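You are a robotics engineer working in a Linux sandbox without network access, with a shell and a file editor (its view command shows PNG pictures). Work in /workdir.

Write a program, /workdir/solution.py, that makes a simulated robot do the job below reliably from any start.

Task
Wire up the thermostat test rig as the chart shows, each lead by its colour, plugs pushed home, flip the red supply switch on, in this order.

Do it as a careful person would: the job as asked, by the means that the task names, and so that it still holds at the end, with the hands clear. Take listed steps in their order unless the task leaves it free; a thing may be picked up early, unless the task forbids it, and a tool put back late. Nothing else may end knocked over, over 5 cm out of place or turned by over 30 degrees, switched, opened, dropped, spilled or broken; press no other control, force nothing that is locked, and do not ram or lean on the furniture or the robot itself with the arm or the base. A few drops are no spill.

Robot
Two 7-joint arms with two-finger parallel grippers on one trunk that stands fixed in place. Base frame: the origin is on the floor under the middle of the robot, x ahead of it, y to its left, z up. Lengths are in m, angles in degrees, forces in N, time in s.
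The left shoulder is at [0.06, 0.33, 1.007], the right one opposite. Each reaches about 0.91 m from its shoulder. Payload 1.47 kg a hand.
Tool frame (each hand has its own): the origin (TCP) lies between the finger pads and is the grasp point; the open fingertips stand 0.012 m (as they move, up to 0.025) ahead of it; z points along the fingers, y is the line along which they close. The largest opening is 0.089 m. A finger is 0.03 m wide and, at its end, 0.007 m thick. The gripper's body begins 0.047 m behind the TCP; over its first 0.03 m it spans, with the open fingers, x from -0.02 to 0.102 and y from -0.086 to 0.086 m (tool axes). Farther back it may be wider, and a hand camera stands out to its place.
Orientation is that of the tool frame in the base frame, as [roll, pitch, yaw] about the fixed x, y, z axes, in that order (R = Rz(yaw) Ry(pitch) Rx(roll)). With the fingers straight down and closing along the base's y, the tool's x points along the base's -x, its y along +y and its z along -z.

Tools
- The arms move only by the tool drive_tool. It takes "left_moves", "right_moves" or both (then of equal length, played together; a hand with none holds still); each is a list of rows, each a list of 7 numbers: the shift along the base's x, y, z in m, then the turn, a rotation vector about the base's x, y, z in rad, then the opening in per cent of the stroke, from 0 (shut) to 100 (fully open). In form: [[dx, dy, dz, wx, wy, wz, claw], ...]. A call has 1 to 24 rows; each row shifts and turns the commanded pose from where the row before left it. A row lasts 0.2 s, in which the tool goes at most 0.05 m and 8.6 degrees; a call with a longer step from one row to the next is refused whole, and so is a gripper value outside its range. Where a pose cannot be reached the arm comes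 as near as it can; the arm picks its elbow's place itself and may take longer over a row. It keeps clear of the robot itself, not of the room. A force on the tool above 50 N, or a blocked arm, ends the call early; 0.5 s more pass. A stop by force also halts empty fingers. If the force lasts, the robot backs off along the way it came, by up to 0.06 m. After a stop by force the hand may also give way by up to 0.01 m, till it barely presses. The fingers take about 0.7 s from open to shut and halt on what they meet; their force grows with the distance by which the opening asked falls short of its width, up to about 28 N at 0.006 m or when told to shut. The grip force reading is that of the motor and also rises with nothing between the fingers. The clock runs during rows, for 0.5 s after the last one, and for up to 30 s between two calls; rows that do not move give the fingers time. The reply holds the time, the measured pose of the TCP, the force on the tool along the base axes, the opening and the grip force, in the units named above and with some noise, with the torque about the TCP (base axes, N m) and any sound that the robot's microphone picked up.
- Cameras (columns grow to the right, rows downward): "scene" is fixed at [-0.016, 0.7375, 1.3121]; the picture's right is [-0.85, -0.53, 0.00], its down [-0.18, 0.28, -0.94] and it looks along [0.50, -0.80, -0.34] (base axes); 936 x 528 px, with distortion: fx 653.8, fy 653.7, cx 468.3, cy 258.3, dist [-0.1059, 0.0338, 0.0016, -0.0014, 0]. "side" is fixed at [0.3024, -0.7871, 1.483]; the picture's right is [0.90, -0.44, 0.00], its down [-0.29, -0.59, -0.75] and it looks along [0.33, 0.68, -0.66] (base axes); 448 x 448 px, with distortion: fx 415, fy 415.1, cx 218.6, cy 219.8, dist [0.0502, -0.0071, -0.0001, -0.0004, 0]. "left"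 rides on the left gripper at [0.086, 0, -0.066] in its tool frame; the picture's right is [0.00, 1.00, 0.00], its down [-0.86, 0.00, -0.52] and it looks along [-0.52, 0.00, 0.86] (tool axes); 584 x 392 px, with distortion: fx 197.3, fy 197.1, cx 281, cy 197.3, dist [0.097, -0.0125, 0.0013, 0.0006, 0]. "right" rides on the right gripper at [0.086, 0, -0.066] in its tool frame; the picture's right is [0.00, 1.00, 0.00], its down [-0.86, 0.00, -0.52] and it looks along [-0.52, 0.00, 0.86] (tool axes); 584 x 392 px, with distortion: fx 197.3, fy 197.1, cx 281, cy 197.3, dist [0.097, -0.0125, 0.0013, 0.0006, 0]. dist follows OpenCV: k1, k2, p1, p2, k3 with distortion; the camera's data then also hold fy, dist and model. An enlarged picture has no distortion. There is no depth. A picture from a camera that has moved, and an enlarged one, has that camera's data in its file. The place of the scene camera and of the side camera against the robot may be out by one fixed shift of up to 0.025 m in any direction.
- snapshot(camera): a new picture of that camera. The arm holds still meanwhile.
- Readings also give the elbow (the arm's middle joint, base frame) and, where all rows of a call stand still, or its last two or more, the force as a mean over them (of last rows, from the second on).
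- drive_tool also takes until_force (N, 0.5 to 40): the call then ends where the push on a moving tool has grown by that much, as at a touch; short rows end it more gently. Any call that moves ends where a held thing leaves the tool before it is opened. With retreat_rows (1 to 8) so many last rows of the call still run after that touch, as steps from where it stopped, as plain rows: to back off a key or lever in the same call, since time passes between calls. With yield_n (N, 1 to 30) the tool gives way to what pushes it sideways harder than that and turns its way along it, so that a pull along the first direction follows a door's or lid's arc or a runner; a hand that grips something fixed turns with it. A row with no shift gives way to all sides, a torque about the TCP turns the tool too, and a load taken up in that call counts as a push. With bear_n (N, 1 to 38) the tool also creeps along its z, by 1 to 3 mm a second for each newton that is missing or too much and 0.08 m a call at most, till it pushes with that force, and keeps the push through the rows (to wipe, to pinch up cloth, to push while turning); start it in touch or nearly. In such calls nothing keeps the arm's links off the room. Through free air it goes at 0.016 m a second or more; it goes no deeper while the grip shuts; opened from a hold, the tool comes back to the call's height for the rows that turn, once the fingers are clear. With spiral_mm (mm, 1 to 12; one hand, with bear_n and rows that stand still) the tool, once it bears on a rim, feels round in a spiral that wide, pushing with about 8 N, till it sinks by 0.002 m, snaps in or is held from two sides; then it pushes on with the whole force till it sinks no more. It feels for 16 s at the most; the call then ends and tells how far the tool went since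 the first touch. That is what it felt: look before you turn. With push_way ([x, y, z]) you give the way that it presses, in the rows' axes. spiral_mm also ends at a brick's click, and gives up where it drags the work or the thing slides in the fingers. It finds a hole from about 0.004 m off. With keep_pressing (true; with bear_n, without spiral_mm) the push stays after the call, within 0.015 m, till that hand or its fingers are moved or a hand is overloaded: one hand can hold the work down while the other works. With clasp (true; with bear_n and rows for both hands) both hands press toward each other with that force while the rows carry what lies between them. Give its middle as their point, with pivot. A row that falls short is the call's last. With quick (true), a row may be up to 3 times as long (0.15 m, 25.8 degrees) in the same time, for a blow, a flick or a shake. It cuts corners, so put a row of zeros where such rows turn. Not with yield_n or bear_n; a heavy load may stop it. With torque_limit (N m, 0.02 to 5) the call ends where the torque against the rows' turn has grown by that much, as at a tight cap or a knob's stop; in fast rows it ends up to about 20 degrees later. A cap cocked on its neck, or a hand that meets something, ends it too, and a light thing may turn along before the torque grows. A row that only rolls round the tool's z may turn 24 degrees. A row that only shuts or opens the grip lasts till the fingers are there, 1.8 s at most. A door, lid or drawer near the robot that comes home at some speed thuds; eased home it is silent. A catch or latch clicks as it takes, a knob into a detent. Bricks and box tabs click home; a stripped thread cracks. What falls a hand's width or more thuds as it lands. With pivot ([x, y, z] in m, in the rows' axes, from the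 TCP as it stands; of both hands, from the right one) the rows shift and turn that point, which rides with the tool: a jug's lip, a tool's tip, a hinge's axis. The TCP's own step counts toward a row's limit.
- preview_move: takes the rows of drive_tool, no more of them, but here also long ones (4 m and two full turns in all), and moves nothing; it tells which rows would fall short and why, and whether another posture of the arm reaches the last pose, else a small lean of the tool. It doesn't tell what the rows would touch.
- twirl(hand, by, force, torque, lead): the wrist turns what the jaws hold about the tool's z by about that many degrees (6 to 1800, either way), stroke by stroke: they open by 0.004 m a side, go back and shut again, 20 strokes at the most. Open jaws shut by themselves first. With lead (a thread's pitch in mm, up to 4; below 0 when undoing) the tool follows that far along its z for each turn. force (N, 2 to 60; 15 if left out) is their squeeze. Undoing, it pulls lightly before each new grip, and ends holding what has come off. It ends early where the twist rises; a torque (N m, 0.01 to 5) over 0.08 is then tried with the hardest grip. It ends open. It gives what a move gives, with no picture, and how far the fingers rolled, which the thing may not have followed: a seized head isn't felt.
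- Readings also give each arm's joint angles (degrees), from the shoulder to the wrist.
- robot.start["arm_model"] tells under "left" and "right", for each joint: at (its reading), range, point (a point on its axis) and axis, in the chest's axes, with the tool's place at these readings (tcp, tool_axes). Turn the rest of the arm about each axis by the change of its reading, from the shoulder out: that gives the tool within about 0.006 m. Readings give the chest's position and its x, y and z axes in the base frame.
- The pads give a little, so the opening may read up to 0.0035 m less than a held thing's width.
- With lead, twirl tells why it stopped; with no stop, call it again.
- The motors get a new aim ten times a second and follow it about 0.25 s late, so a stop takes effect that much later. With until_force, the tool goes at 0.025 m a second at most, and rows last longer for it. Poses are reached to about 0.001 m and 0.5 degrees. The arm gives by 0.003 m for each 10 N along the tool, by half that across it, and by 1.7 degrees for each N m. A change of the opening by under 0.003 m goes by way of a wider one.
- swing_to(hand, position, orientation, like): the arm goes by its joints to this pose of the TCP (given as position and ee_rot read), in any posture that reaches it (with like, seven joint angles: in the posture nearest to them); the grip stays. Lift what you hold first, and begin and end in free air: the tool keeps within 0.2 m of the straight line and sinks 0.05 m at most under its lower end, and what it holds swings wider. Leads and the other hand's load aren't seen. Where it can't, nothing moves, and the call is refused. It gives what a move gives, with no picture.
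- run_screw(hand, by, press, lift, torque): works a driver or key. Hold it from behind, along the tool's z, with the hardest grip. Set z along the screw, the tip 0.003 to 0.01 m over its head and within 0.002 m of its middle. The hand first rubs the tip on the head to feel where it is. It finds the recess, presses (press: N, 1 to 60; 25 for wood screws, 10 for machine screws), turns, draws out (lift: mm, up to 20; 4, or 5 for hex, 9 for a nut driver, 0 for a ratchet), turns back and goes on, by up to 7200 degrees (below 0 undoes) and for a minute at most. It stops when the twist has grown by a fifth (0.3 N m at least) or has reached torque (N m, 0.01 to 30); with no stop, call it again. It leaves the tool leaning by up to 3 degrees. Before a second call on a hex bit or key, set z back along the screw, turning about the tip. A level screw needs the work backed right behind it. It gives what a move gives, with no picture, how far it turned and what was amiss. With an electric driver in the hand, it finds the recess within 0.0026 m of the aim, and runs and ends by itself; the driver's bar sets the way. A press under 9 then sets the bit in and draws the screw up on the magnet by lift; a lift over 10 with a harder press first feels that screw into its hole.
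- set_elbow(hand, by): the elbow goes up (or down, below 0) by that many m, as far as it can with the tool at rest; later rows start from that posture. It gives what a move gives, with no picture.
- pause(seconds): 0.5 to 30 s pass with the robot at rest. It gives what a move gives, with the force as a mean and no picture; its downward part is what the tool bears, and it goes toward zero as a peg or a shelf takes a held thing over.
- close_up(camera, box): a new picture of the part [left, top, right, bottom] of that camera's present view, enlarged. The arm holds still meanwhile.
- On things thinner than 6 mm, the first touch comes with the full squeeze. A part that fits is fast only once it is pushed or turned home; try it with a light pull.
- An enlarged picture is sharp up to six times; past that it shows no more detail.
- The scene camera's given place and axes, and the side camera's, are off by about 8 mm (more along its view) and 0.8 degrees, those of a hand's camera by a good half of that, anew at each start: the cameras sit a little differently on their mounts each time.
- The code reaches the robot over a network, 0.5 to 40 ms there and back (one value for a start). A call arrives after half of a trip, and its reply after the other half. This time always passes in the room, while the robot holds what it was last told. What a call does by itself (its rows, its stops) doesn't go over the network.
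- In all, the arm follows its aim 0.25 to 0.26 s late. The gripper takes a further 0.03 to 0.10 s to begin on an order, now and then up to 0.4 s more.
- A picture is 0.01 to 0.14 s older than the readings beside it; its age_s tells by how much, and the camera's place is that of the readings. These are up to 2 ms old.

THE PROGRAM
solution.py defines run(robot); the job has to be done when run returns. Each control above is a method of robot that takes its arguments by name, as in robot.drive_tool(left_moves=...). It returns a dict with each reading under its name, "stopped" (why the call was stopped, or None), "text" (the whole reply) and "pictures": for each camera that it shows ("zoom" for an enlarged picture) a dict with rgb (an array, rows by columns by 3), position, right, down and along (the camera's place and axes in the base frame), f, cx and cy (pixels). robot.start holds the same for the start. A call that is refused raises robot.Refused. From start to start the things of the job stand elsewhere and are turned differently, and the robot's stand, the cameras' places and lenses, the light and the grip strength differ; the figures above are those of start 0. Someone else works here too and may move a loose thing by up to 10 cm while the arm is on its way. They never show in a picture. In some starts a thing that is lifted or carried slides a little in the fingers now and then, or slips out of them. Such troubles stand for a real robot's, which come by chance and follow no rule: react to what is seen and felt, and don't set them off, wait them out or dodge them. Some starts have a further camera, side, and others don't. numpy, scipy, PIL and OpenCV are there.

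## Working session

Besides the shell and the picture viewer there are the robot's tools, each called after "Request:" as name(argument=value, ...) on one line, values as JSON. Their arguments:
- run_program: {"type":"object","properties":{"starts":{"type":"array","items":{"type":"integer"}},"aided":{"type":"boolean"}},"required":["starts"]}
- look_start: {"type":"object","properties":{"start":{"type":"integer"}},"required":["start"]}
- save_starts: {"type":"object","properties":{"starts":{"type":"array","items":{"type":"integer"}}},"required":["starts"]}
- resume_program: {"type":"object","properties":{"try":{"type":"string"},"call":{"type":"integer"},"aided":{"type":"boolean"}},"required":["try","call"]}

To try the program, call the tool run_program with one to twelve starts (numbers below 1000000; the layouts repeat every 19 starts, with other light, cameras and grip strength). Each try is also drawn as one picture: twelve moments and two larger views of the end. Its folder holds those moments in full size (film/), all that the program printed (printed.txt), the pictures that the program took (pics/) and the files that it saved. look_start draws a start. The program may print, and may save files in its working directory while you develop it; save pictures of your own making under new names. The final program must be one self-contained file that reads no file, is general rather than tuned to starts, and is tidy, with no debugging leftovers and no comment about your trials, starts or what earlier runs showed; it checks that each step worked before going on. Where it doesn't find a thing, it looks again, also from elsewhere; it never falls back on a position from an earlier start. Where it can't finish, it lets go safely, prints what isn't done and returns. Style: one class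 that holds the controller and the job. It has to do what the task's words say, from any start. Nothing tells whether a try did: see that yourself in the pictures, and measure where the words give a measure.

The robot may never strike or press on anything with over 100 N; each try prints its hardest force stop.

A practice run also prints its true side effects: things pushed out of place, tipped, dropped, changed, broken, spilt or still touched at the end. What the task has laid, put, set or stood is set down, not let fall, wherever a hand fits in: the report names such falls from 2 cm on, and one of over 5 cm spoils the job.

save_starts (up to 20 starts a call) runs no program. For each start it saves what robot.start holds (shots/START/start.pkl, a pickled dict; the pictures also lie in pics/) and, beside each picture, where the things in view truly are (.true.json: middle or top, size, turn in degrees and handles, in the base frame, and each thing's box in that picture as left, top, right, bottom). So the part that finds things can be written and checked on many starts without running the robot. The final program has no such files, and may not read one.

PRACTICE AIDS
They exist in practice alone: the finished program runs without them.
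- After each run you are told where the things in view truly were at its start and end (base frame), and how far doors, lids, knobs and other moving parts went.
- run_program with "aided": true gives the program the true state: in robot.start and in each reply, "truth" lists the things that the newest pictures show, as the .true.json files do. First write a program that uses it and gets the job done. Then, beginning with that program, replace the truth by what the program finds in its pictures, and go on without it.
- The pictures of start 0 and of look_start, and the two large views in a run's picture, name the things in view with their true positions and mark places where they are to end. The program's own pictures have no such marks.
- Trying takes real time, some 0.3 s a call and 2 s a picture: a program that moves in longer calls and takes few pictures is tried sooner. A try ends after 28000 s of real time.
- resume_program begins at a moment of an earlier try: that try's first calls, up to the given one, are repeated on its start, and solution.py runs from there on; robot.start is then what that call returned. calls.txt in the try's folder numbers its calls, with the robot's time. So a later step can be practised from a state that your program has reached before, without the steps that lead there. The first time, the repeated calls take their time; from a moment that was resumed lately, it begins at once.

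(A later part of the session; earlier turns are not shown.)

View /workdir/view/a.png

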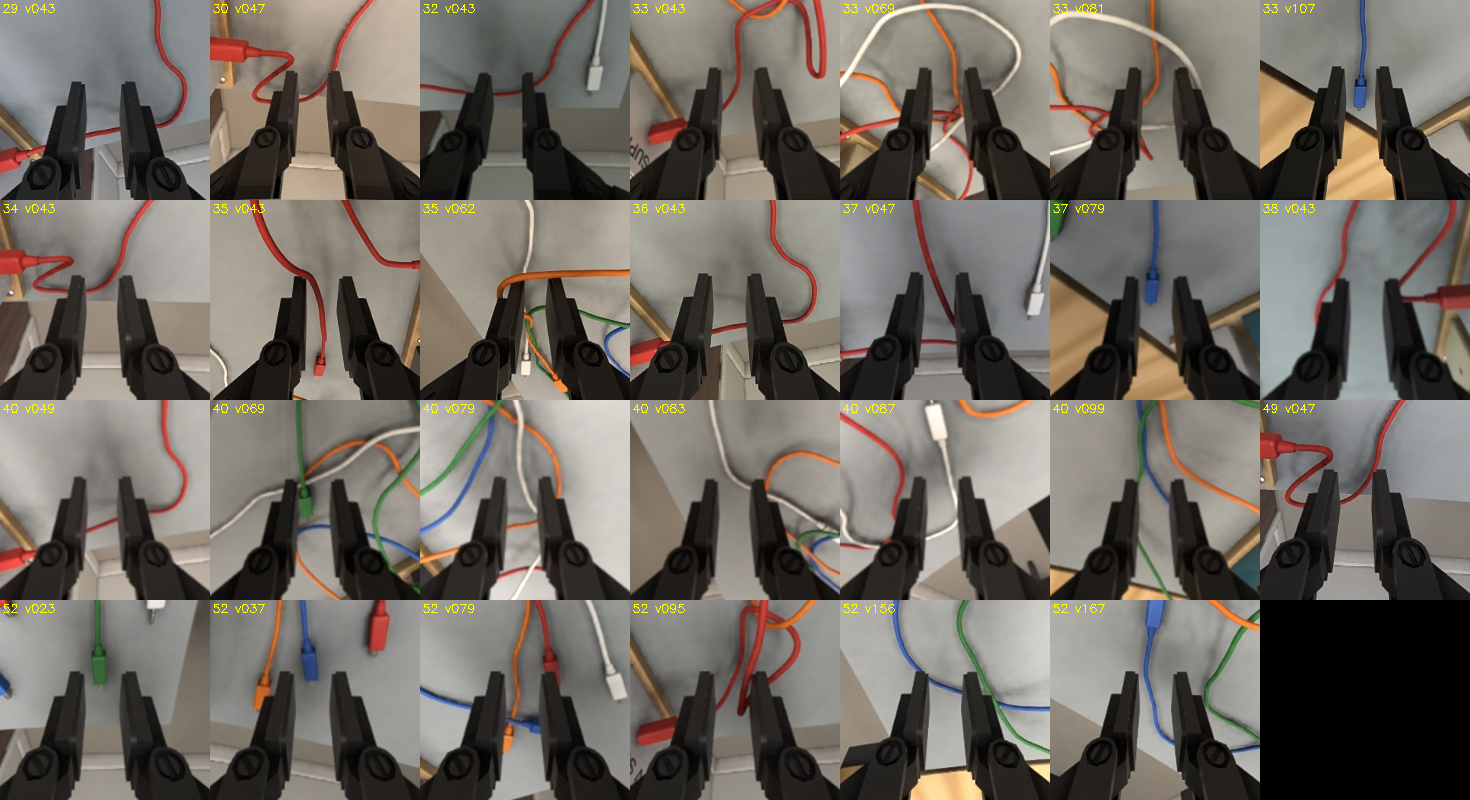

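View /workdir/view/b.png

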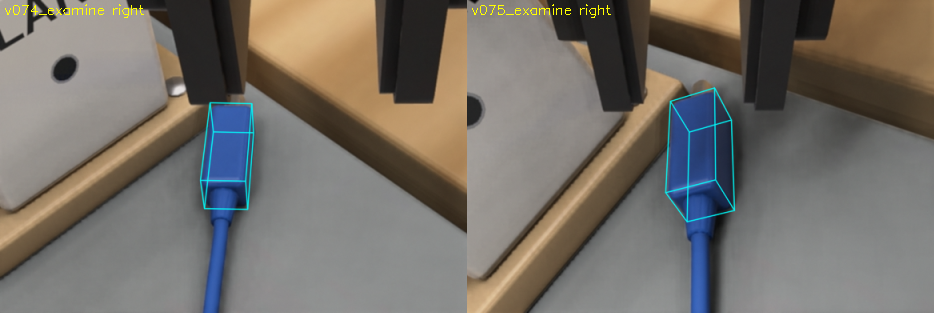

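```bash
cd /workdir && cp core.py core_v4.py && wc -l core.py && sed -n 1,420p core.py
```

```text
1352 core.py
"""Wire the thermostat test rig as its chart shows, then switch the supply on.

All places are in the rig's frame: the origin is the mouth of the thermostat's HEAT socket, x points
into the rig, y to the left along the row of sockets and z up. A tool pose is (x, y, z, yaw, pitch,
lean): yaw is the heading of the hand (not wrapped, so it also tells how the wrist is wound), pitch
tips the fingers toward that heading and lean tips them to its left. Lengths are in m, angles in
degrees.
"""
from itertools import product
from types import SimpleNamespace as Record

import cv2
import numpy as np
from scipy.ndimage import gaussian_filter1d
from scipy.optimize import least_squares, minimize
from scipy.spatial import cKDTree
from scipy.spatial.transform import Rotation

# The rig.
SOCKET_Y = {"12 V SUPPLY": 0.223, "PROBE": 0.132, "thermostat POWER": 0.066, "thermostat PROBE": 0.033,
            "thermostat HEAT": 0.0, "thermostat COOL": -0.033, "thermostat ALARM": -0.066,
            "HEATER": -0.137, "FAN": -0.220, "ALARM": -0.297}
CHART_ROWS = [("12 V SUPPLY", "thermostat POWER"), ("PROBE", "thermostat PROBE"), ("thermostat HEAT", "HEATER"),
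              ("thermostat COOL", "FAN"), ("thermostat ALARM", "ALARM")]
CHART_PITCH = 0.034
# In this order the finished loops cover the fewest plugs that still wait, and no two leads are hooked together.
ORDER = ["thermostat ALARM", "thermostat COOL", "thermostat HEAT", "12 V SUPPLY", "thermostat POWER",
         "PROBE", "thermostat PROBE", "HEATER", "FAN", "ALARM"]
TABLE_Z = -0.046
ROCKER_ON = np.array([0.041, 0.223, 0.044])
LAMP = np.array([0.041, 0.251, 0.0325])
SOLIDS = np.array([  # x, y and z ranges: board, supply, probe and cap, thermostat, heater, fan, alarm and beacon
    [-0.007, 0.125, -0.335, 0.287, -0.046, -0.034], [0, 0.105, 0.176, 0.270, -0.034, 0.032],
    [0, 0.055, 0.105, 0.159, -0.034, 0.027], [0.004, 0.050, 0.109, 0.155, 0.027, 0.056],
    [0, 0.100, -0.085, 0.085, -0.034, 0.031], [0, 0.085, -0.171, -0.103, -0.034, 0.047],
    [0, 0.075, -0.255, -0.185, -0.034, 0.030], [0, 0.055, -0.324, -0.269, -0.034, 0.027],
    [0.010, 0.044, -0.313, -0.280, 0.027, 0.070]])
PATCHES = [  # x, y and z ranges with their colour, by which the rig is told from its surroundings
    ((0.010, 0.060), (0.250, 0.262), (0.032, 0.032), (215, 213, 213)),
    ((0.022, 0.038), (0.220, 0.226), (0.042, 0.042), (215, 55, 45)),
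    ((0, 0), (0.190, 0.256), (-0.022, -0.008), (150, 148, 148)),
    ((0.018, 0.036), (0.123, 0.141), (0.052, 0.052), (215, 205, 165)),
    ((0, 0), (0.115, 0.149), (-0.022, -0.008), (165, 148, 108)),
    ((0.028, 0.088), (0.052, 0.075), (0.030, 0.030), (68, 68, 72)),
    ((0.028, 0.088), (-0.075, -0.052), (0.030, 0.030), (68, 68, 72)),
    ((0.062, 0.068), (-0.009, 0.009), (0.034, 0.034), (60, 140, 225)),
    ((0, 0), (-0.072, 0.072), (-0.022, -0.008), (40, 42, 44)),
    ((0, 0), (-0.160, -0.114), (-0.022, -0.008), (85, 85, 88)),
    ((0, 0), (-0.244, -0.196), (-0.022, -0.008), (40, 80, 88)),
    ((0, 0), (-0.314, -0.280), (-0.022, -0.008), (175, 170, 168)),
    ((0.020, 0.028), (-0.301, -0.293), (0.045, 0.058), (205, 125, 30)),
    ((-0.006, -0.006), (-0.320, 0.270), (-0.038, -0.036), (170, 130, 80)),
    ((-0.024, -0.018), (-0.320, 0.270), (-0.046, -0.046), (150, 153, 155))]

# The leads: each colour's hue, its spread and its saturation, and the shape of plugs and cables.
INKS = {"red": (1.0, 12.0, 0.95), "orange": (29.0, 15.0, 0.80), "green": (122.0, 25.0, 0.50), "blue": (221.0, 25.0, 0.75)}
COLOURS = [*INKS, "white"]
PIN = {**dict.fromkeys(INKS, 0.009), "white": 0.014}
BODY = np.array([0.015, 0.0061, 0.0061])  # half sizes
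ROUNDING = 0.0019
CABLE = 0.0046
LEAD = 0.444  # from the centre of one plug to that of the other
SEATED = 0.0025  # a plug that seems to stand out by more than this is not home
LYING_Z = TABLE_Z + BODY[2]
DROOP = 0.185  # length over which a cable comes down from its socket to the table, as seen on the map

# The hands.
HANDS = {"left": 1, "right": -1}
DOWN = np.diag([-1.0, 1.0, -1.0])
LENS = np.array([0.0868, 0.0, -0.066])
STROKE = 0.0889
TIP = 0.025
FINGER = 0.015  # half width
CARRY_Z = 0.007
TUG = 5.0  # a lead that takes more force than this to move is caught

# The map of the table, 1 mm to the pixel, the places from which it is made, the table's corners and those of
# the part where things are laid.
MAP_X = np.arange(-0.330, -0.004, 0.001)
MAP_Y = np.arange(-0.420, 0.380, 0.001)
VANTAGES = [((-0.31, -0.02, 0.33), 6.0), ((-0.23, 0.05, 0.35), -3.0), ((-0.33, -0.09, 0.30), 7.0),
            ((-0.27, -0.02, 0.27), 0.0)]  # the camera's place and the hand's pitch
TABLE = np.array([[-0.275, -0.38], [0.5, 0.305]])
WORK_AREA = np.array([[-0.22, -0.31], [-0.075, 0.265]])


def turn(yaw, pitch=0.0, lean=0.0):
    """Axes of a thing with that heading, nose raised by pitch and rolled by lean."""
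    return Rotation.from_euler("ZXY", [yaw, lean, -pitch], degrees=True).as_matrix()


def tool_axes(pose):
    return turn(*pose[3:]) @ DOWN


def shifted(pose, x=0.0, y=0.0, z=0.0):
    return pose + [x, y, z, 0, 0, 0]


def raised(pose, by):
    """The pose taken up in the plane in which its fingers lean."""
    return shifted(pose, *turn(pose[3], 0.0, pose[5])[:, 2] * by)


def wrap(angle):
    return (angle + 180.0) % 360.0 - 180.0


def length(vectors):
    return np.linalg.norm(vectors, axis=-1)


def unit(vectors):
    return vectors / np.maximum(length(vectors), 1e-9)[..., None]


def grid(xs, ys, zs):
    return np.stack(np.meshgrid(xs, ys, zs, indexing="ij"), axis=-1).squeeze()


def project(view, points):
    """Pixels at which a view shows the points."""
    local = (points - view.eye) @ view.axes
    depth = np.maximum(local[..., 2], 1e-3)
    x, y = local[..., 0] / depth, local[..., 1] / depth
    k1, k2, p1, p2, k3 = view.dist
    r2 = np.minimum(x * x + y * y, 5.0)
    gain = 1 + r2 * (k1 + r2 * (k2 + r2 * k3))
    u = x * gain + 2 * p1 * x * y + p2 * (r2 + 2 * x * x)
    v = y * gain + p1 * (r2 + 2 * y * y) + 2 * p2 * x * y
    return np.stack([u, v], axis=-1) * view.focal + view.middle


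def sample(view, image, points):
    """Values of an image of that view at a two-dimensional array of points; NaN outside it."""
    pixels = project(view, points).astype(np.float32)
    return cv2.remap(image, pixels, None, cv2.INTER_LINEAR, borderValue=(np.nan,) * 4)


def at_height(eye, points, z):
    """The points at height z that an eye sees in line with the given ones."""
    rays = points - eye
    return eye + rays * ((z - eye[2]) / rays[..., 2])[..., None]


def map_points(mask):
    return np.column_stack([MAP_X[rows], MAP_Y[columns], np.full(len(rows), LYING_Z)])


def map_values(image, points):
    cells = ((points[None, :, 1::-1] - [MAP_Y[0], MAP_X[0]]) / 0.001).astype(np.float32)
    return cv2.remap(image, cells, None, cv2.INTER_LINEAR)[0]


def outside(points, area):
    """How far the points lie outside an area, seen from above."""
    return length(points[..., :2] - np.clip(points[..., :2], *area))


def crowding(points, places, radius):
    """How many of the points lie within radius of each place, seen from above."""
    return cKDTree(points[:, :2]).query_ball_point(places[..., :2], radius, return_length=True)


def likeness(rgb, colour, sheen=0.0):
    """How much each pixel looks like a lead of that colour: 0 to 1, or for white its neutral brightness.

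    sheen is the share of its saturation that a colour may have lost to the light from above.
    """
    red, green, blue = np.moveaxis(rgb, -1, 0)
    a, b = red - (green + blue) / 2, (green - blue) * 0.866
    hue, saturation = np.degrees(np.arctan2(b, a)), np.hypot(a, b) / (rgb.mean(axis=-1) * 1.5 + 12)
    if colour == "white":
        return (rgb.mean(axis=-1) * np.clip(1.3 - saturation / 0.25, 0, 1)).astype(np.float32)
    own_hue, spread, own_saturation = INKS[colour]
    near = np.clip(1.5 - np.abs(wrap(hue - own_hue)) / spread, 0, 1)
    return (near * np.clip((saturation / (own_saturation * (1 - sheen)) - 0.2) / 0.6, 0, 1)).astype(np.float32)


def background(image, size=45):
    """The local median of an image with values from 0 to 255."""
    return cv2.medianBlur(np.clip(image, 0, 255).astype(np.uint8), size).astype(np.float32)


class RigWirer:
    """Drives both arms through the job."""

    def __init__(self, robot):
        self.robot = robot
        self.state = dict(robot.start)
        self.rig = np.zeros(4)  # x, y, z and yaw in the base frame
        self.mount = {hand: np.zeros(6) for hand in HANDS}  # shift and turn of each camera on its hand
        self.tint = {hand: np.ones(3, np.float32) for hand in HANDS}
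        self.yaw = {hand: 0.0 for hand in HANDS}
        self.gap = {hand: STROKE for hand in HANDS}
        self.colour = {}  # socket -> colour of the lead that belongs there
        self.filled = set()  # sockets with a plug in them
        self.home = set()  # those of them whose plug is known to be fully in
        self.tries = dict.fromkeys(SOCKET_Y, 0)
        self.balked = {}  # socket -> where its plug lay when a grip on it failed
        self.switched_on = False

    # ---------------------------------------------------------------- moving

    def note(self, text):
        print(f"[{self.state['time']:6.1f} s] {text}")

    def call(self, control, **arguments):
        reply = getattr(self.robot, control)(**arguments)
        self.state.update(reply)
        return reply

    def heard(self, sound):
        return any("heard" in line and sound in line for line in self.state["text"].splitlines())

    def pose(self, hand):
        back = turn(self.rig[3]).T
        place = back @ (np.array(self.state[f"{hand}_position"]) - self.rig[:3])
        axes = back @ Rotation.from_euler("xyz", self.state[f"{hand}_ee_rot"], degrees=True).as_matrix()
        yaw, lean, dip = Rotation.from_matrix(axes @ DOWN).as_euler("ZXY", degrees=True)
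        return np.array([*place, self.yaw[hand] + wrap(yaw - self.yaw[hand]), -dip, lean])

    def width(self, hand):
        return self.state[f"{hand}_grip_width"]

    def is_at(self, hand, goal, within=0.005, angle=3.0):
        error = self.pose(hand) - goal
        return length(error[:3]) < within and np.abs(error[3:]).max() < angle

    def steps(self, start, waypoints, step, swing):
        """Poses from start through the waypoints, at most step and swing apart."""
        poses = [start]
        for goal in waypoints:
            change = np.asarray(goal, float) - poses[-1]
            angle = np.hypot(change[3], change[4]) + abs(change[5])
            count = int(max(1, np.ceil(length(change[:3]) / step), np.ceil(angle / swing)))
            poses += list(poses[-1] + np.outer(np.arange(1, count + 1) / count, change))
        return poses

    def rows(self, hand, poses):
        base = turn(self.rig[3])
        claw = float(np.clip(100 * self.gap[hand] / STROKE, 0, 100))
        rows = [[*(base @ (b[:3] - a[:3])).tolist(),
                 *(base @ Rotation.from_matrix(tool_axes(b) @ tool_axes(a).T).as_rotvec()).tolist(), claw]
                for a, b in zip(poses, poses[1:])]
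        return {f"{hand}_moves": rows}

    def move(self, hand, *waypoints, step=0.045, swing=8.0, rest=0, **options):
        """Takes a hand through the waypoints. Returns why it stopped early, if it did."""
        poses = self.steps(self.pose(hand), waypoints, step, swing)
        poses += poses[-1:] * rest
        for first in range(0, len(poses) - 1, 24):
            part = poses[first:first + 25]
            reply = self.call("drive_tool", **self.rows(hand, part), **options)
            self.yaw[hand] = (part[0][3] + part[-1][3]) / 2
            self.yaw[hand] = self.pose(hand)[3]
            if reply["stopped"]:
                return reply["stopped"]
        return None

    def settle(self, hand, goal):
        """Corrects what is left of the arm's error at a goal."""
        for _ in range(3):
            if self.is_at(hand, goal, 0.0007, 0.7):
                break
            self.move(hand, goal)

    def set_gap(self, hand, gap):
        self.gap[hand] = gap
        self.move(hand, self.pose(hand), rest=2)

    def reaches(self, hand, waypoints):
        """Whether the hand can go through the waypoints; the other hand is parked for that."""
        self.make_room(hand)
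        poses = self.steps(self.pose(hand), waypoints, 0.5, 60.0)
        try:
            return "fall short" not in self.robot.preview_move(**self.rows(hand, poses))["text"]
        except self.robot.Refused:
            return False

    def travel(self, hand, goal):
        """Takes an empty hand up, then to a pose in free air, with the arm in an easy posture."""
        if self.is_at(hand, goal):
            return
        pose = self.pose(hand)
        if pose[2] < 0.04:
            self.move(hand, raised(pose, 0.04 - pose[2]))
        self.gap[hand] = STROKE
        if pose[2] < 0.14 or pose[0] > -0.10 or self.width(hand) < 0.08:
            self.move(hand, [min(pose[0], -0.12), pose[1], max(pose[2], 0.15), *pose[3:5], 0.0])
        side, rig = HANDS[hand], self.rig
        place = rig[:3] + turn(rig[3]) @ goal[:3]
        bearing = float(np.degrees(np.arctan2(0.33 - side * place[1], place[0] - 0.06)))
        roll = float(np.clip(bearing - 180 + side * (goal[3] + rig[3]), -170, 170))
        angles = Rotation.from_matrix(turn(rig[3]) @ tool_axes(goal)).as_euler("xyz", degrees=True)
        try:
            self.call("swing_to", hand=hand, position=place.tolist(), orientation=angles.tolist(),
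                      like=[bearing, -10, 0, 120, 0, 70, roll])
            self.yaw[hand] = goal[3]
        except self.robot.Refused:
            self.move(hand, goal)

    def park(self, hand):
        self.travel(hand, np.array([-0.22, 0.465 * HANDS[hand] - 0.015, 0.20, 70.0 * HANDS[hand], 0.0, 0.0]))

    def make_room(self, hand):
        self.park("right" if hand == "left" else "left")

    def hand_points(self, gap):
        """Points on the outside of a hand, in its tool frame."""
        half = gap / 2
        points = [(x, half + 0.007, z) for x in (-FINGER, FINGER) for z in (TIP, 0.01, -0.005)]
        for t, x in product(np.linspace(0, 1, 14), (-0.009, 0.009)):
            points.append((x, half + 0.0145 + 0.0375 * t, 0.018 - 0.065 * t))
            points.append((x, half + 0.052 - half * t, -0.047 - 0.030 * t))
        points += [(x * wide, y, z) for x in (-1, 0, 1) for y in (0, 0.025, 0.052)
                   for wide, z in ((0.021, -0.047), (0.030, -0.080), (0.038, -0.115))]
        points += [(x, y, z) for x in (0.070, 0.086, 0.103) for y in (0, 0.015) for z in (-0.049, -0.083)]
        points += [(-0.063, y, -0.080) for y in (0, 0.019)]
        points = np.array(points)
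        return np.vstack([points, points * [1, -1, 1]])

    def clearance(self, pose, gap):
        """Distance of the hand from the rig and from the plugs that are in."""
        plugs = [[-0.055, 0, SOCKET_Y[s] - 0.006, SOCKET_Y[s] + 0.006, -0.006, 0.006] for s in self.filled]
        solids = np.vstack([SOLIDS, *plugs])
        points = (pose[:3] + self.hand_points(gap) @ tool_axes(pose).T)[:, None]
        return length(np.maximum(np.maximum(solids[:, ::2] - points, points - solids[:, 1::2]), 0)).min()

    # ---------------------------------------------------------------- looking

    def place_view(self, view):
        """Sets a view's eye and axes in the rig's frame."""
        back, mount = turn(self.rig[3]).T, self.mount[view.hand]
        view.eye = back @ (view.nominal_eye + view.nominal_axes @ mount[:3] - self.rig[:3])
        view.axes = back @ view.nominal_axes @ Rotation.from_rotvec(mount[3:]).as_matrix()
        return view

    def make_view(self, hand, picture):
        tool = Rotation.from_euler("xyz", self.state[f"{hand}_ee_rot"], degrees=True).as_matrix()
        dist = picture.get("dist")
        view = Record(hand=hand, rgb=picture["rgb"].astype(np.float32) / self.tint[hand],
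                      nominal_eye=self.state[f"{hand}_position"] + tool @ LENS,
                      nominal_axes=np.column_stack([picture[key] for key in ("right", "down", "along")]),
                      focal=np.array([picture["f"], picture.get("fy", picture["f"])]),
                      middle=np.array([picture["cx"], picture["cy"]]), dist=np.zeros(5) if dist is None else dist)
        return self.place_view(view)

    def look(self, hand, at=None, span=None):
        """A picture by a hand's camera: all of it, or span pixels wide about a point."""
        if at is None:
            return self.make_view(hand, self.call("snapshot", camera=hand)["pictures"][hand])
        first = self.robot.start["pictures"][hand]
        lens, pose = self.make_view(hand, first), self.pose(hand)
        first_tool = Rotation.from_euler("xyz", self.robot.start[f"{hand}_ee_rot"], degrees=True).as_matrix()
        lens.nominal_axes = turn(self.rig[3]) @ tool_axes(pose) @ first_tool.T @ lens.nominal_axes
        middle = project(self.place_view(lens), np.asarray(at, float))
        size = np.array(first["rgb"].shape[1::-1], float)
        half = size * span / size[0] / 2
        middle = np.clip(middle, half, size - half)
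        box = [int(round(edge)) for edge in (*(middle - half), *(middle + half))]
        return self.make_view(hand, self.call("close_up", camera=hand, box=box)["pictures"]["zoom"])

    def balance(self, view):
        """Takes the camera's colour cast out of this view and later ones, by the grey of the table."""
        table = sample(view, view.rgb, grid(np.linspace(-0.24, -0.02, 45), np.linspace(-0.3, 0.26, 60), [TABLE_Z]))
        table = table[np.isfinite(table).all(axis=-1) & (table * self.tint[view.hand] < 250).all(axis=-1)] + 1
        if len(table) > 50:
            cast = np.median(table / table.mean(axis=-1, keepdims=True), axis=0)
            view.rgb /= cast
            self.tint[view.hand] = self.tint[view.hand] * cast
        return view

    def eye_pose(self, eye, yaw=0.0, pitch=0.0, lean=0.0):
        """The tool pose that puts the hand's camera at a point."""
        return np.array([*(eye - turn(yaw, pitch, lean) @ DOWN @ LENS), yaw, pitch, lean])

    def aimed_pose(self, point, distance, yaw=0.0, pitch=0.0, lean=0.0):
        """The tool pose whose camera has a point in its middle, clear of the fingers."""
        along = turn(yaw, pitch, lean) @ DOWN @ [-0.517, 0.0, 0.856]
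        return self.eye_pose(point - distance * along, yaw, pitch, lean)

    # ---------------------------------------------------------------- the rig and its chart

    def match_rig(self, views):
        """The rig's place (x, y, z, yaw) whose patches of colour best fit the views, and how well."""
        points = np.array([p for *ranges, _ in PATCHES for p in (
            np.array(ranges)[:, 0] + np.ptp(ranges, axis=1) * [[0, 0, 0], [1, 0.33, 1], [0, 0.67, 0.5], [1, 1, 0]])])

        def features(rgb):
            log = np.log(rgb + 15)
            mean = log.mean(axis=-1, keepdims=True)
            values = mean + 2.5 * (log - mean)
            values = values - values.mean(axis=-2, keepdims=True)
            values = values.reshape(*values.shape[:-2], -1)
            return values / (length(values)[..., None] + 1.0)

        wanted = features(np.repeat([patch[3] for patch in PATCHES], 4, axis=0).astype(np.float32))
        images = [cv2.GaussianBlur(view.rgb, (0, 0), 1.2) for view in views]

        def fit(places, yaw):
            spots = (places[:, None] + points @ turn(yaw).T).astype(np.float32)
            return np.mean([features(np.nan_to_num(sample(view, image, spots), nan=120.0)) @ wanted
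                            for view, image in zip(views, images)], axis=0)

        found = []
        for z, yaw in product((0.755, 0.785, 0.815), range(-20, 21, 4)):
            places = grid(np.arange(0.48, 0.84, 0.01), np.arange(-0.36, 0.24, 0.012), [z]).reshape(-1, 3)
            scores = fit(places, yaw)
            found.append((scores.max(), [*places[scores.argmax()], yaw]))
        polished = [minimize(lambda p: -fit(p[None, :3], p[3])[0], guess, method="Nelder-Mead", options={
            "initial_simplex": np.vstack([guess, guess + np.diag([0.008, 0.008, 0.008, 2])]), "xatol": 3e-4})
            for _, guess in sorted(found, reverse=True)[:4]]
        best = min(polished, key=lambda result: result.fun)
        return best.x, -best.fun

    def find_rig(self):
        """Finds the rig roughly. Till then, places are in the base frame."""
        matches = []
```

```bash
cd /workdir && sed -n 420,800p core.py
```

```text
        matches = []
        for x, y in ((0.42, -0.04), (0.46, -0.16), (0.38, 0.06)):
            for hand in sorted(HANDS, key=lambda hand: HANDS[hand] * (self.pose(hand)[1] - y)):
                self.move(hand, [x, y + 0.15 * HANDS[hand], 1.06, 0, 14, 0])
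            matches.append(self.match_rig([self.look(hand) for hand in HANDS]))
            if matches[-1][1] > 0.6:
                break
        place, score = max(matches, key=lambda match: match[1])
        if score < 0.45:
            raise RuntimeError("the rig was not found")
        self.rig = place

    def find_rings(self, view, sockets, within):
        """Where the view shows the mouths of these sockets, as points on the rig's face."""
        step = 0.00025 if within < 0.01 else 0.0004
        span = np.arange(-within, within + step, step)
        bright = np.log(view.rgb.mean(axis=-1) + 15)
        spokes = np.array([[0, np.cos(a), np.sin(a)] for a in np.radians(np.arange(0, 360, 15))])
        scores = {}
        for socket in sockets:
            radius = 0.0022 if "PROBE" in socket else 0.0032
            spots = grid([0], SOCKET_Y[socket] + span, span)
            contrast = [sample(view, bright, spots + spoke * (radius + 0.0002))
                        - sample(view, bright, spots + spoke * (radius - 0.0009)) for spoke in spokes]
            surround = [sample(view, bright, spots + spoke * (radius + out)) for spoke in spokes for out in (0.0017, 0.003)]
            if np.isfinite(surround).all():
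                lettering = np.maximum(np.std(surround, axis=0) - 0.05, 0) * (within > 0.004)
                scores[socket] = (np.sort(contrast, axis=0)[:16].mean(axis=0) - 2 * lettering, spots, radius)
        if not scores:
            return {}
        slack = np.ones((17, 17), np.uint8)
        together = sum(cv2.dilate(np.minimum(score, 0.4), slack) for score, _, _ in scores.values())
        plateau = cv2.dilate((together > together.max() - 0.02).astype(np.uint8), slack)
        rings = {}
        for socket, (score, spots, radius) in scores.items():
            peak = np.unravel_index(np.argmax(score * plateau), score.shape)
            if score[peak] < 0.15:
                continue
            centre, radii = spots[peak], radius + np.linspace(-0.001, 0.0007, 35)
            for _ in range(3):
                profiles = np.exp(sample(view, bright, centre + spokes[:, None] * radii[:, None]))
                rise = np.maximum(np.nan_to_num(np.gradient(profiles, axis=1)), 0) ** 2 + 1e-9
                edges = (rise * radii).sum(axis=1) / rise.sum(axis=1)
                centre = centre + 2 * (edges - edges.mean()) @ spokes / len(spokes)
            rings[socket] = centre
        return rings

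    def socket_views(self, hand):
        """Views of the row of sockets by a hand's camera, from one side after another."""
        side = HANDS[hand]
        target = np.array([0.0, np.clip(-self.rig[1], 0.075, 0.17) if hand == "left" else -0.04, 0.0])
        self.make_room(hand)
        self.travel(hand, np.array([-0.14, target[1], 0.16, 10.0 * side, 10.0, 0.0]))
        stances = [(0.22, 5, 15, 0), (0.19, 45, 22, 0), (0.19, 0, 28, 0), (0.20, 5, 2, 0), (0.20, 25, 12, 20),
                   (0.20, -15, 18, -15), (0.24, 20, 20, 0), (0.24, 0, 10, 0), (0.21, 25, 30, 0), (0.21, -10, 30, 10)]
        for distance, yaw, pitch, lean in stances:
            poses = (self.aimed_pose(target, distance, side * yaw, pitch + more, side * lean) for more in (0, 8, 16))
            pose = next((pose for pose in poses if self.clearance(pose, STROKE) > 0.025 and pose[2] > 0.06
                         and self.reaches(hand, [pose])), None)
            if pose is not None:
                self.move(hand, pose, rest=1)
                yield self.balance(self.look(hand, target, 300))

    def calibrate(self):
        """Fits the cameras' mounts and the rig's place to the sockets as both hands see them."""
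        rough, values, sightings = self.rig, np.zeros(16), []
        prior = np.array(([0.006] * 3 + [0.008] * 3) * 2 + [0.02] * 3 + [3.0])

        def errors(values):
            self.mount, self.rig = dict(zip(HANDS, values[:12].reshape(2, 6))), rough + values[12:]
            misses = [(project(self.place_view(view), sockets) - pixels).ravel() / view.focal[0] / 0.0006
                      for view, sockets, pixels in sightings]
            return np.concatenate(misses + [values / prior])

        for hand in HANDS:
            count = 0
            for view in self.socket_views(hand):
                rings = self.find_rings(view, SOCKET_Y, 0.007 if count > 1 else 0.016)
                if len(rings) >= 3:
                    count += 1
                    sightings.append((view, np.array([[0, SOCKET_Y[socket], 0] for socket in rings]),
                                      project(view, np.array(list(rings.values())))))
                    values = least_squares(errors, values, loss="soft_l1", x_scale=prior).x
                    misfit = np.median(np.abs(errors(values)))
                if count == 6:
                    break
            if count < 3 or misfit > 3:
                raise RuntimeError(f"the {hand} camera did not find the sockets")

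    def chart_colours(self, view):
        """The colours of the chart's rows from the top down, or None if the view does not show them clearly."""
        heights, ys = np.arange(0.24, -0.03, -0.001), np.arange(0.22, -0.24, -0.002)
        slope = turn(0.0, 60.0)
        rgb = np.nan_to_num(sample(view, view.rgb, [0.188, 0, 0] + grid(heights, ys, [0]) @ slope.T))
        bars = {ink: cv2.blur(likeness(rgb, ink), (55, 5)) for ink in INKS}
        column = np.argmax(sum(bar.max(axis=0) for bar in bars.values()))
        tops = {ink: bar[:, column].argmax() for ink, bar in bars.items()}
        rows = {ink: (top - min(tops.values())) * 0.001 / CHART_PITCH for ink, top in tops.items()}
        taken = {round(row): ink for ink, row in rows.items() if abs(row - round(row)) < 0.3
                 and bars[ink][tops[ink], column] > 0.25}
        if len(taken) < len(INKS) or max(taken) >= len(CHART_ROWS):
            return None
        colours = [taken.get(row, "white") for row in range(len(CHART_ROWS))]
        if colours[-1] == "white":  # white is first or last: the dark panel beside the rows tells which
            below = max(tops.values()) + round(CHART_PITCH / 0.001)
            panel = rgb[below - 8:below + 9, max(column - 65, 0):max(column - 45, 1)]
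            if not panel.size or np.median(panel) > 0.55 * np.percentile(rgb, 85):
                colours = colours[-1:] + colours[:-1]
        return colours

    def read_chart(self):
        for hand, eye, pitch in (("right", (-0.10, -0.03, 0.24), 38), ("right", (-0.14, -0.12, 0.20), 42),
                                 ("left", (-0.12, 0.06, 0.28), 34), ("left", (-0.16, 0.10, 0.20), 42)):
            self.make_room(hand)
            self.travel(hand, self.eye_pose(eye, 0.0, pitch))
            colours = self.chart_colours(self.look(hand, [0.245, -0.02, 0.10], 300))
            if colours:
                self.colour = {socket: colour for row, colour in zip(CHART_ROWS, colours) for socket in row}
                for row, colour in zip(CHART_ROWS, colours):
                    self.note(f"chart: {colour} joins {' and '.join(row)}")
                return
        raise RuntimeError("the chart could not be read")

    def partner(self, socket):
        """The socket for the other end of the same lead."""
        return next(other for row in CHART_ROWS if socket in row for other in row if other != socket)

    def side(self, socket):
        """1 for the left socket of a lead, -1 for the right one."""
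        return 1 if SOCKET_Y[socket] > SOCKET_Y[self.partner(socket)] else -1

    # ---------------------------------------------------------------- fitting a plug's model

    def outline(self, plug, eye):
        """Points on a plug's silhouette and the ways outward from them, in the plug's own frame."""
        eye = plug.axes.T @ (eye - plug.centre)
        inner, points, ways = BODY - ROUNDING, [], []
        tail = np.outer(np.linspace(-0.034, -0.015, 12), [1, 0, 0]) - eye
        for along, first, second in product(range(3), (-1, 1), (-1, 1)):
            i, j = (along + 1) % 3, (along + 2) % 3
            if (first * eye[i] > inner[i]) == (second * eye[j] > inner[j]):
                continue
            edge = np.zeros((14, 3))
            edge[:, along] = np.linspace(-1, 1, len(edge)) * (inner[along] + 0.0004)
            edge[:, i], edge[:, j] = first * inner[i], second * inner[j]
            way = unit(np.cross(edge[0] - eye, np.eye(3)[along]))
            way *= np.sign(way[i] * first + way[j] * second)
            edge += ROUNDING * way
            free = length(np.cross(unit(edge - eye)[:, None], tail)).min(axis=1) > 0.0038
            points += list(edge[free])
            ways += [way] * int(free.sum())
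        return np.array(points), np.array(ways)

    def fit_plug(self, guess, views, spread, ranges=(0.003, 0.002, 0.0012, 0.001)):
        """Moves a plug's model till its outline lies on its edges in the views.

        spread tells how far the guess may be out along and about its own axes. The result's support is
        the share of the outline that is borne out, in the view where that is least; its end_support is
        that share on the plug's two ends.
        """
        plug = Record(**vars(guess))
        spread = np.r_[spread[:3], np.radians(spread[3:])]
        white = guess.colour == "white"
        images = [likeness(view.rgb, guess.colour) for view in views]
        if white:
            top = guess.centre + grid(np.linspace(-0.014, 0.014, 9), [-0.003, 0, 0.003], [0.004]) @ guess.axes.T
            images = [image * 2 / np.nanmax(sample(view, image, top), initial=40) for view, image in zip(views, images)]
        for reach in ranges:
            offsets = np.arange(-reach, reach + 1e-6, 0.0001)
            slopes, misses, seen, origin = [], [], [], []
            for number, (view, image) in enumerate(zip(views, images)):
                points, ways = self.outline(plug, view.eye)
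                lines = plug.centre + (points[:, None] + ways[:, None] * offsets[:, None]) @ plug.axes.T
                blur = max(0.00025, 0.6 * length(plug.centre - view.eye) / view.focal[0]) / 0.0001
                fall = -gaussian_filter1d(np.nan_to_num(sample(view, image, lines)), blur, order=1, mode="nearest")
                if white:
                    fall = np.maximum(fall, -0.6 * fall)
                best = np.argmax(fall * (1 - 0.4 * (offsets / reach) ** 2), axis=1)
                slopes.append(np.hstack([ways, np.cross(points, ways)]))
                misses.append(offsets[best])
                seen.append(fall[np.arange(len(best)), best] * blur > (0.025 if white else 0.04))
                origin.append(np.full(len(best), number))
            slopes, misses, seen, origin = map(np.concatenate, (slopes, misses, seen, origin))
            strayed = np.r_[plug.axes.T @ (plug.centre - guess.centre),
                            Rotation.from_matrix(guess.axes.T @ plug.axes).as_rotvec()]
            weights = seen / 0.001 ** 2
            for _ in range(8):
                normal = slopes.T @ (slopes * weights[:, None]) + np.diag(spread ** -2.0)
                change = np.linalg.solve(normal, slopes.T @ (weights * misses) - strayed / spread ** 2)
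                left = misses - slopes @ change
                weights = seen / 0.0005 ** 2 / (1 + (left / (reach / 4)) ** 2)
            plug.centre = plug.centre + plug.axes @ change[:3]
            plug.axes = plug.axes @ Rotation.from_rotvec(change[3:]).as_matrix()
        borne = seen & (np.abs(left) < 0.0006)
        ends = np.abs(slopes[:, 0]) > 0.3
        plug.support = min(borne[origin == number].mean() for number in range(len(views)))
        plug.end_support = borne[ends].sum() / max(ends.sum(), 1)
        plug.heading = np.degrees(np.arctan2(plug.axes[1, 0], plug.axes[0, 0]))
        plug.rise = np.degrees(np.arcsin(plug.axes[2, 0]))
        return plug

    def search_plug(self, guess, views, spread, shifts):
        """The best of the fits that begin at several shifts along the plug's axis."""
        fits = [self.fit_plug(Record(colour=guess.colour, centre=guess.centre + shift * guess.axes[:, 0],
                                     axes=guess.axes), views, spread) for shift in shifts]
        return max(fits, key=lambda plug: plug.support + plug.end_support - 15 * length(plug.centre - guess.centre))

    # ---------------------------------------------------------------- surveying the table

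    def map_leads(self, views):
        """For each colour, a map of where a left and a right view from one place show it over the table."""
        left, right = (sample(view, view.rgb, grid(MAP_X, MAP_Y, [LYING_Z])) for view in views)
        rgb = np.where((MAP_Y > views[0].eye[1])[:, None], left, right)
        rgb = np.where(np.isfinite(rgb), rgb, np.fmax(left, right))
        rgb = np.where(np.isfinite(rgb), rgb, np.nanmedian(rgb))
        maps, sheen = {}, np.interp(np.median(rgb[70:300, 100:700]), [150, 240], [0.25, 0.48])
        for ink in INKS:
            own = likeness(rgb, ink, sheen)
            board = cv2.morphologyEx(own, cv2.MORPH_OPEN, np.ones((1, 101), np.uint8)) * (MAP_X > -0.022)[:, None]
            bench = cv2.morphologyEx(own, cv2.MORPH_OPEN, np.ones((71, 1), np.uint8)) * (MAP_Y < -0.34)
            ground = np.max([background(255 * own) / 255, board, bench], axis=0)
            maps[ink] = np.clip((own - 1.3 * ground) / np.maximum(1 - ground, 0.3), 0, 1)
        neutral, table = likeness(rgb, "white"), background(rgb.mean(axis=-1))
        inked = cv2.dilate(np.max(list(maps.values()), axis=0), np.ones((7, 7), np.uint8)) > 0.4
        grey = np.where(inked, np.maximum(neutral, table), neutral)
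        ridge = cv2.morphologyEx(grey, cv2.MORPH_TOPHAT, cv2.getStructuringElement(cv2.MORPH_ELLIPSE, (21, 21)))
        rise = np.clip(255 - table, 0, 0.25 * table)
        brighter = (neutral - np.maximum(table, 0.85 * np.median(table)) - 0.25 * rise + 4) / (0.5 * rise + 3)
        maps["white"] = np.clip(np.minimum(brighter, ridge / (0.5 * rise + 12) - 0.2), 0, 1).astype(np.float32)
        return maps

    def spot_plugs(self, maps, colour):
        """Places and headings on the maps that look like a plug of that colour, the likeliest first."""
        own = maps[colour]
        hopeful = np.maximum(own, 0.55 * np.max([maps[other] for other in COLOURS if other != colour], axis=0))
        crowd = cv2.blur(own, (9, 9))
        cells = np.argwhere(cv2.dilate(crowd, np.ones((9, 9), np.uint8))[::2, ::2] > 0.6) * 2
        if not len(cells):
            return []
        cells = cells[np.argsort(-crowd[tuple(cells.T)])[:4000]]

        def mean(image, axes, us, vs):
            spots = (cells[:, None] + (grid(us, vs, [0]).reshape(-1, 3) @ axes.T)[:, :2])[..., ::-1].astype(np.float32)
            return cv2.remap(image, spots, None, cv2.INTER_LINEAR).mean(axis=1)

        headings, scores = np.arange(-180, 180, 7.5), []
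        for axes in map(turn, headings):
            scores.append(mean(hopeful, axes, np.linspace(-13, 13, 9), [-4.5, -2, 2, 4.5])
                          - 0.7 * mean(own, axes, np.linspace(-15, 15, 7), [-12, -10, 10, 12])
                          - 0.5 * mean(own, axes, [20, 23, 27, 32], [-4, 0, 4])
                          - 0.3 * mean(own, axes, [-21, -24], [-7, 7])
                          + 0.4 * mean(hopeful, axes, [-19, -22, -25, -29], [-1, 1]))
        scores, found = np.array(scores), []
        while len(found) < 4 and scores.max() > 0.75:
            way, cell = np.unravel_index(scores.argmax(), scores.shape)
            found.append(Record(colour=colour, centre=np.array([MAP_X[cells[cell, 0]], MAP_Y[cells[cell, 1]], LYING_Z]),
                                axes=turn(headings[way]), score=scores.max(), beyond=0.0))
            scores[:, length(cells - cells[cell]) < 22] = 0
        return found

    def trace_cable(self, maps, colour, start, goals):
        """Follows a lead over the maps for its whole length, keeping the likeliest courses at each step.

        The start and each of the goals at which it may end have a centre, a heading out of the lead and the
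        length of lead beyond them. Returns points 2 mm apart, and the goal that was reached or None.
        """
        step, bends = 0.006, np.radians([0, -6, 6, -14, 14, -25, 25, -40, 40, -60, 60])
        hidden = np.max([maps[other] for other in COLOURS if other != colour], axis=0)
        evidence = cv2.GaussianBlur(np.maximum(maps[colour], 0.55 * hidden), (0, 0), 0.8)
        angles = np.radians(start.heading + 180) + np.linspace(-0.5, 0.5, 5).repeat(5)
        paths = (start.centre[:2] + np.tile(np.linspace(-0.004, 0.004, 5), 5)[:, None]
                 * turn(start.heading)[:2, 1])[:, None]
        costs, endings = np.zeros(len(paths)), []
        for run in start.beyond + np.arange(step, LEAD + 0.04, step):
            parents = np.arange(len(paths)).repeat(len(bends))
            angles = (angles[:, None] + bends).ravel()
            strides = step * np.column_stack([np.cos(angles), np.sin(angles)])
            tips = paths[parents, -1] + strides
            misfit = 1 - (map_values(evidence, tips) + map_values(evidence, tips - strides / 2)) / 2
            misfit = np.where(outside(tips, TABLE) > 0, np.minimum(misfit, 0.5), misfit)
            costs = (costs[:, None] + 1.2 * bends ** 2).ravel() + misfit
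            order = np.argsort(costs)
            cells = np.column_stack([tips / 0.003, angles % (2 * np.pi) / 0.25]).round() @ [1e6, 1e2, 1]
            kept = order[np.sort(np.unique(cells[order], return_index=True)[1])[:500]]
            paths, angles = np.concatenate([paths[parents[kept]], tips[kept, None]], axis=1), angles[kept]
            costs = costs[kept] + 0.7 * (length(paths[:, :-4] - paths[:, -1:]) < 0.004).any(axis=1)
            if abs(run - LEAD) <= step / 2:
                endings.append((costs.min() + 9, paths[costs.argmin()], None))
            for goal in goals:
                total = (costs + ((run + goal.beyond - LEAD) / 0.035) ** 2
                         + (length(paths[:, -1] - goal.centre[:2]) / 0.005) ** 2
                         + (wrap(np.degrees(angles) - goal.heading) / 35) ** 2)
                endings.append((total.min(), paths[total.argmin()], goal))
        _, path, goal = min(endings, key=lambda ending: ending[0])
        marks = np.arange(0, len(path) - 1, 0.002 / step)
        line = np.column_stack([np.interp(marks, np.arange(len(path)), values) for values in path.T])
        line = gaussian_filter1d(line, 2.0, axis=0, mode="nearest")
        return np.column_stack([line, np.full(len(line), LYING_Z)]), goal

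    def find_lead(self, colour, views, maps):
        """A lead as the maps show it: the line of its cable, the loose plugs at its ends and points all over its top.

        The line begins at a socket if the lead is plugged in. track is that line as it lies on the map,
        and shown tells how well the lead's own colour is seen along it.
        """
        eye, own = views[0].eye, maps[colour]
        sockets = [socket for socket in ORDER if socket in self.filled and self.colour[socket] == colour]
        boots = [Record(centre=at_height(eye, np.array([-0.045, SOCKET_Y[socket], 0.0]), LYING_Z), heading=0.0,
                        beyond=0.03) for socket in sockets]
        fits = [self.fit_plug(guess, [views[int(guess.centre[1] < eye[1])]], [0.004, 0.004, 0.0007, 3, 2, 10])
                for guess in (self.spot_plugs(maps, colour) if len(sockets) < 2 else [])]
        plugs = [plug for plug in fits if plug.support > 0.3 and not outside(plug.centre, TABLE) > 0.02
                 and all(length(plug.centre - boot.centre) > 0.025 for boot in boots)]
        plugs.sort(key=lambda plug: -plug.score - plug.support)
        lead = Record(colour=colour, sockets=sockets, plugs=[None, None], line=None, points=map_points(own > 0.5))
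        if not boots + plugs:
            lead.points = at_height(eye, lead.points, TABLE_Z + CABLE)
            return lead
        start, *goals = boots + plugs
        line, goal = self.trace_cable(maps, colour, start, goals)
        goal = goal or next((plug for plug in plugs if plug is not start and plug.support > 0.7), None)
        lead.plugs = [None if sockets else start, goal if len(sockets) < 2 else None]
        along = np.arange(len(line)) * 0.002
        from_socket = np.min([np.full(len(line), DROOP), *[along, along[::-1]][:len(sockets)]], axis=0)
        lift = (-TABLE_Z - CABLE / 2) * (1 + np.cos(np.pi * from_socket / DROOP)) / 2
        apart, nearest = cKDTree(line).query(lead.points)
        on_line = apart < 0.018
        heights = TABLE_Z + CABLE + lift[nearest] * on_line
        lead.points = at_height(eye, lead.points, heights)[on_line | (colour != "white")]
        for plug in filter(None, lead.plugs):
            lead.points[self.over(plug, lead.points, 0.001), 2] = LYING_Z + BODY[2]
        lead.line = at_height(eye, line, TABLE_Z + CABLE / 2 + lift)
        lead.track, lead.shown = line, map_values(own, line)
        return lead

    def passes_under(self, lead, other):
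        """For each point of a lead's line, whether the other lead crosses on top of it there."""
        apart, nearest = cKDTree(other.track).query(lead.track)
        return (apart < 0.0035) & (lead.shown < np.minimum(0.85, other.shown[nearest]))

    def over(self, plug, points, margin):
        """Which of the points lie on a plug's footprint."""
        return (np.abs((points - plug.centre) @ turn(plug.heading))[:, :2] < BODY[:2] + margin).all(axis=1)

    def shows_plug(self, views, socket):
        """Whether a survey's views show the colour of its lead where the plug in a socket would be."""
        view, colour = views[int(SOCKET_Y[socket] < views[0].eye[1])], self.colour[socket]
        image = likeness(view.rgb, colour, 0.4)
        top = grid(np.linspace(-0.026, -0.008, 8), SOCKET_Y[socket] + np.array([-0.002, 0, 0.002]), [0.004])
        return np.median(np.nan_to_num(sample(view, image, top))) > (0.8 * np.median(image) if colour == "white" else 0.4)

    def survey(self, hand, attempt):
        """Looks down on the table, from another place at each attempt. Returns the leads by colour."""
        eye, pitch = VANTAGES[attempt % len(VANTAGES)]
        self.make_room(hand)
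        self.travel(hand, self.eye_pose(eye, 5.0 * HANDS[hand], pitch))
        views = [self.balance(self.look(hand, [-0.185, -0.02 + 0.19 * side, LYING_Z], 325)) for side in (1, -1)]
        for socket in sorted(self.filled):
            if not self.shows_plug(views, socket):
                self.inspect(socket)
        maps = self.map_leads(views)
        return {colour: self.find_lead(colour, views, maps) for colour in COLOURS}

    def free_end(self, leads, socket):
        """The end of a lead that is meant for a socket.

        It has the plug (None if it is not seen), the cable's line from there on and the points of all else.
        snare tells how far along that line it is last held down by a plugged lead on the far side of the
        socket; uppermost are the sockets of loose ends that lie across it there.
        """
        lead, side = leads[self.colour[socket]], self.side(socket)
        others = [other for other in leads.values() if other is not lead]
        end = Record(socket=socket, plug=None, line=lead.line, snare=0.0, uppermost=[], tied=bool(lead.sockets),
                     clutter=np.vstack([other.points for other in others]))
        if lead.line is None:
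            return end
        way = -1 if lead.sockets or side * (lead.line[-1, 1] - lead.line[0, 1]) > 0 else 1
        end.line, end.shown, end.plug = lead.line[::way], lead.shown[::way], lead.plugs[::way][0]
        beyond = side * (end.line[:, 1] - SOCKET_Y[socket]) > 0.04
        for other in others:
            if other.sockets:
```

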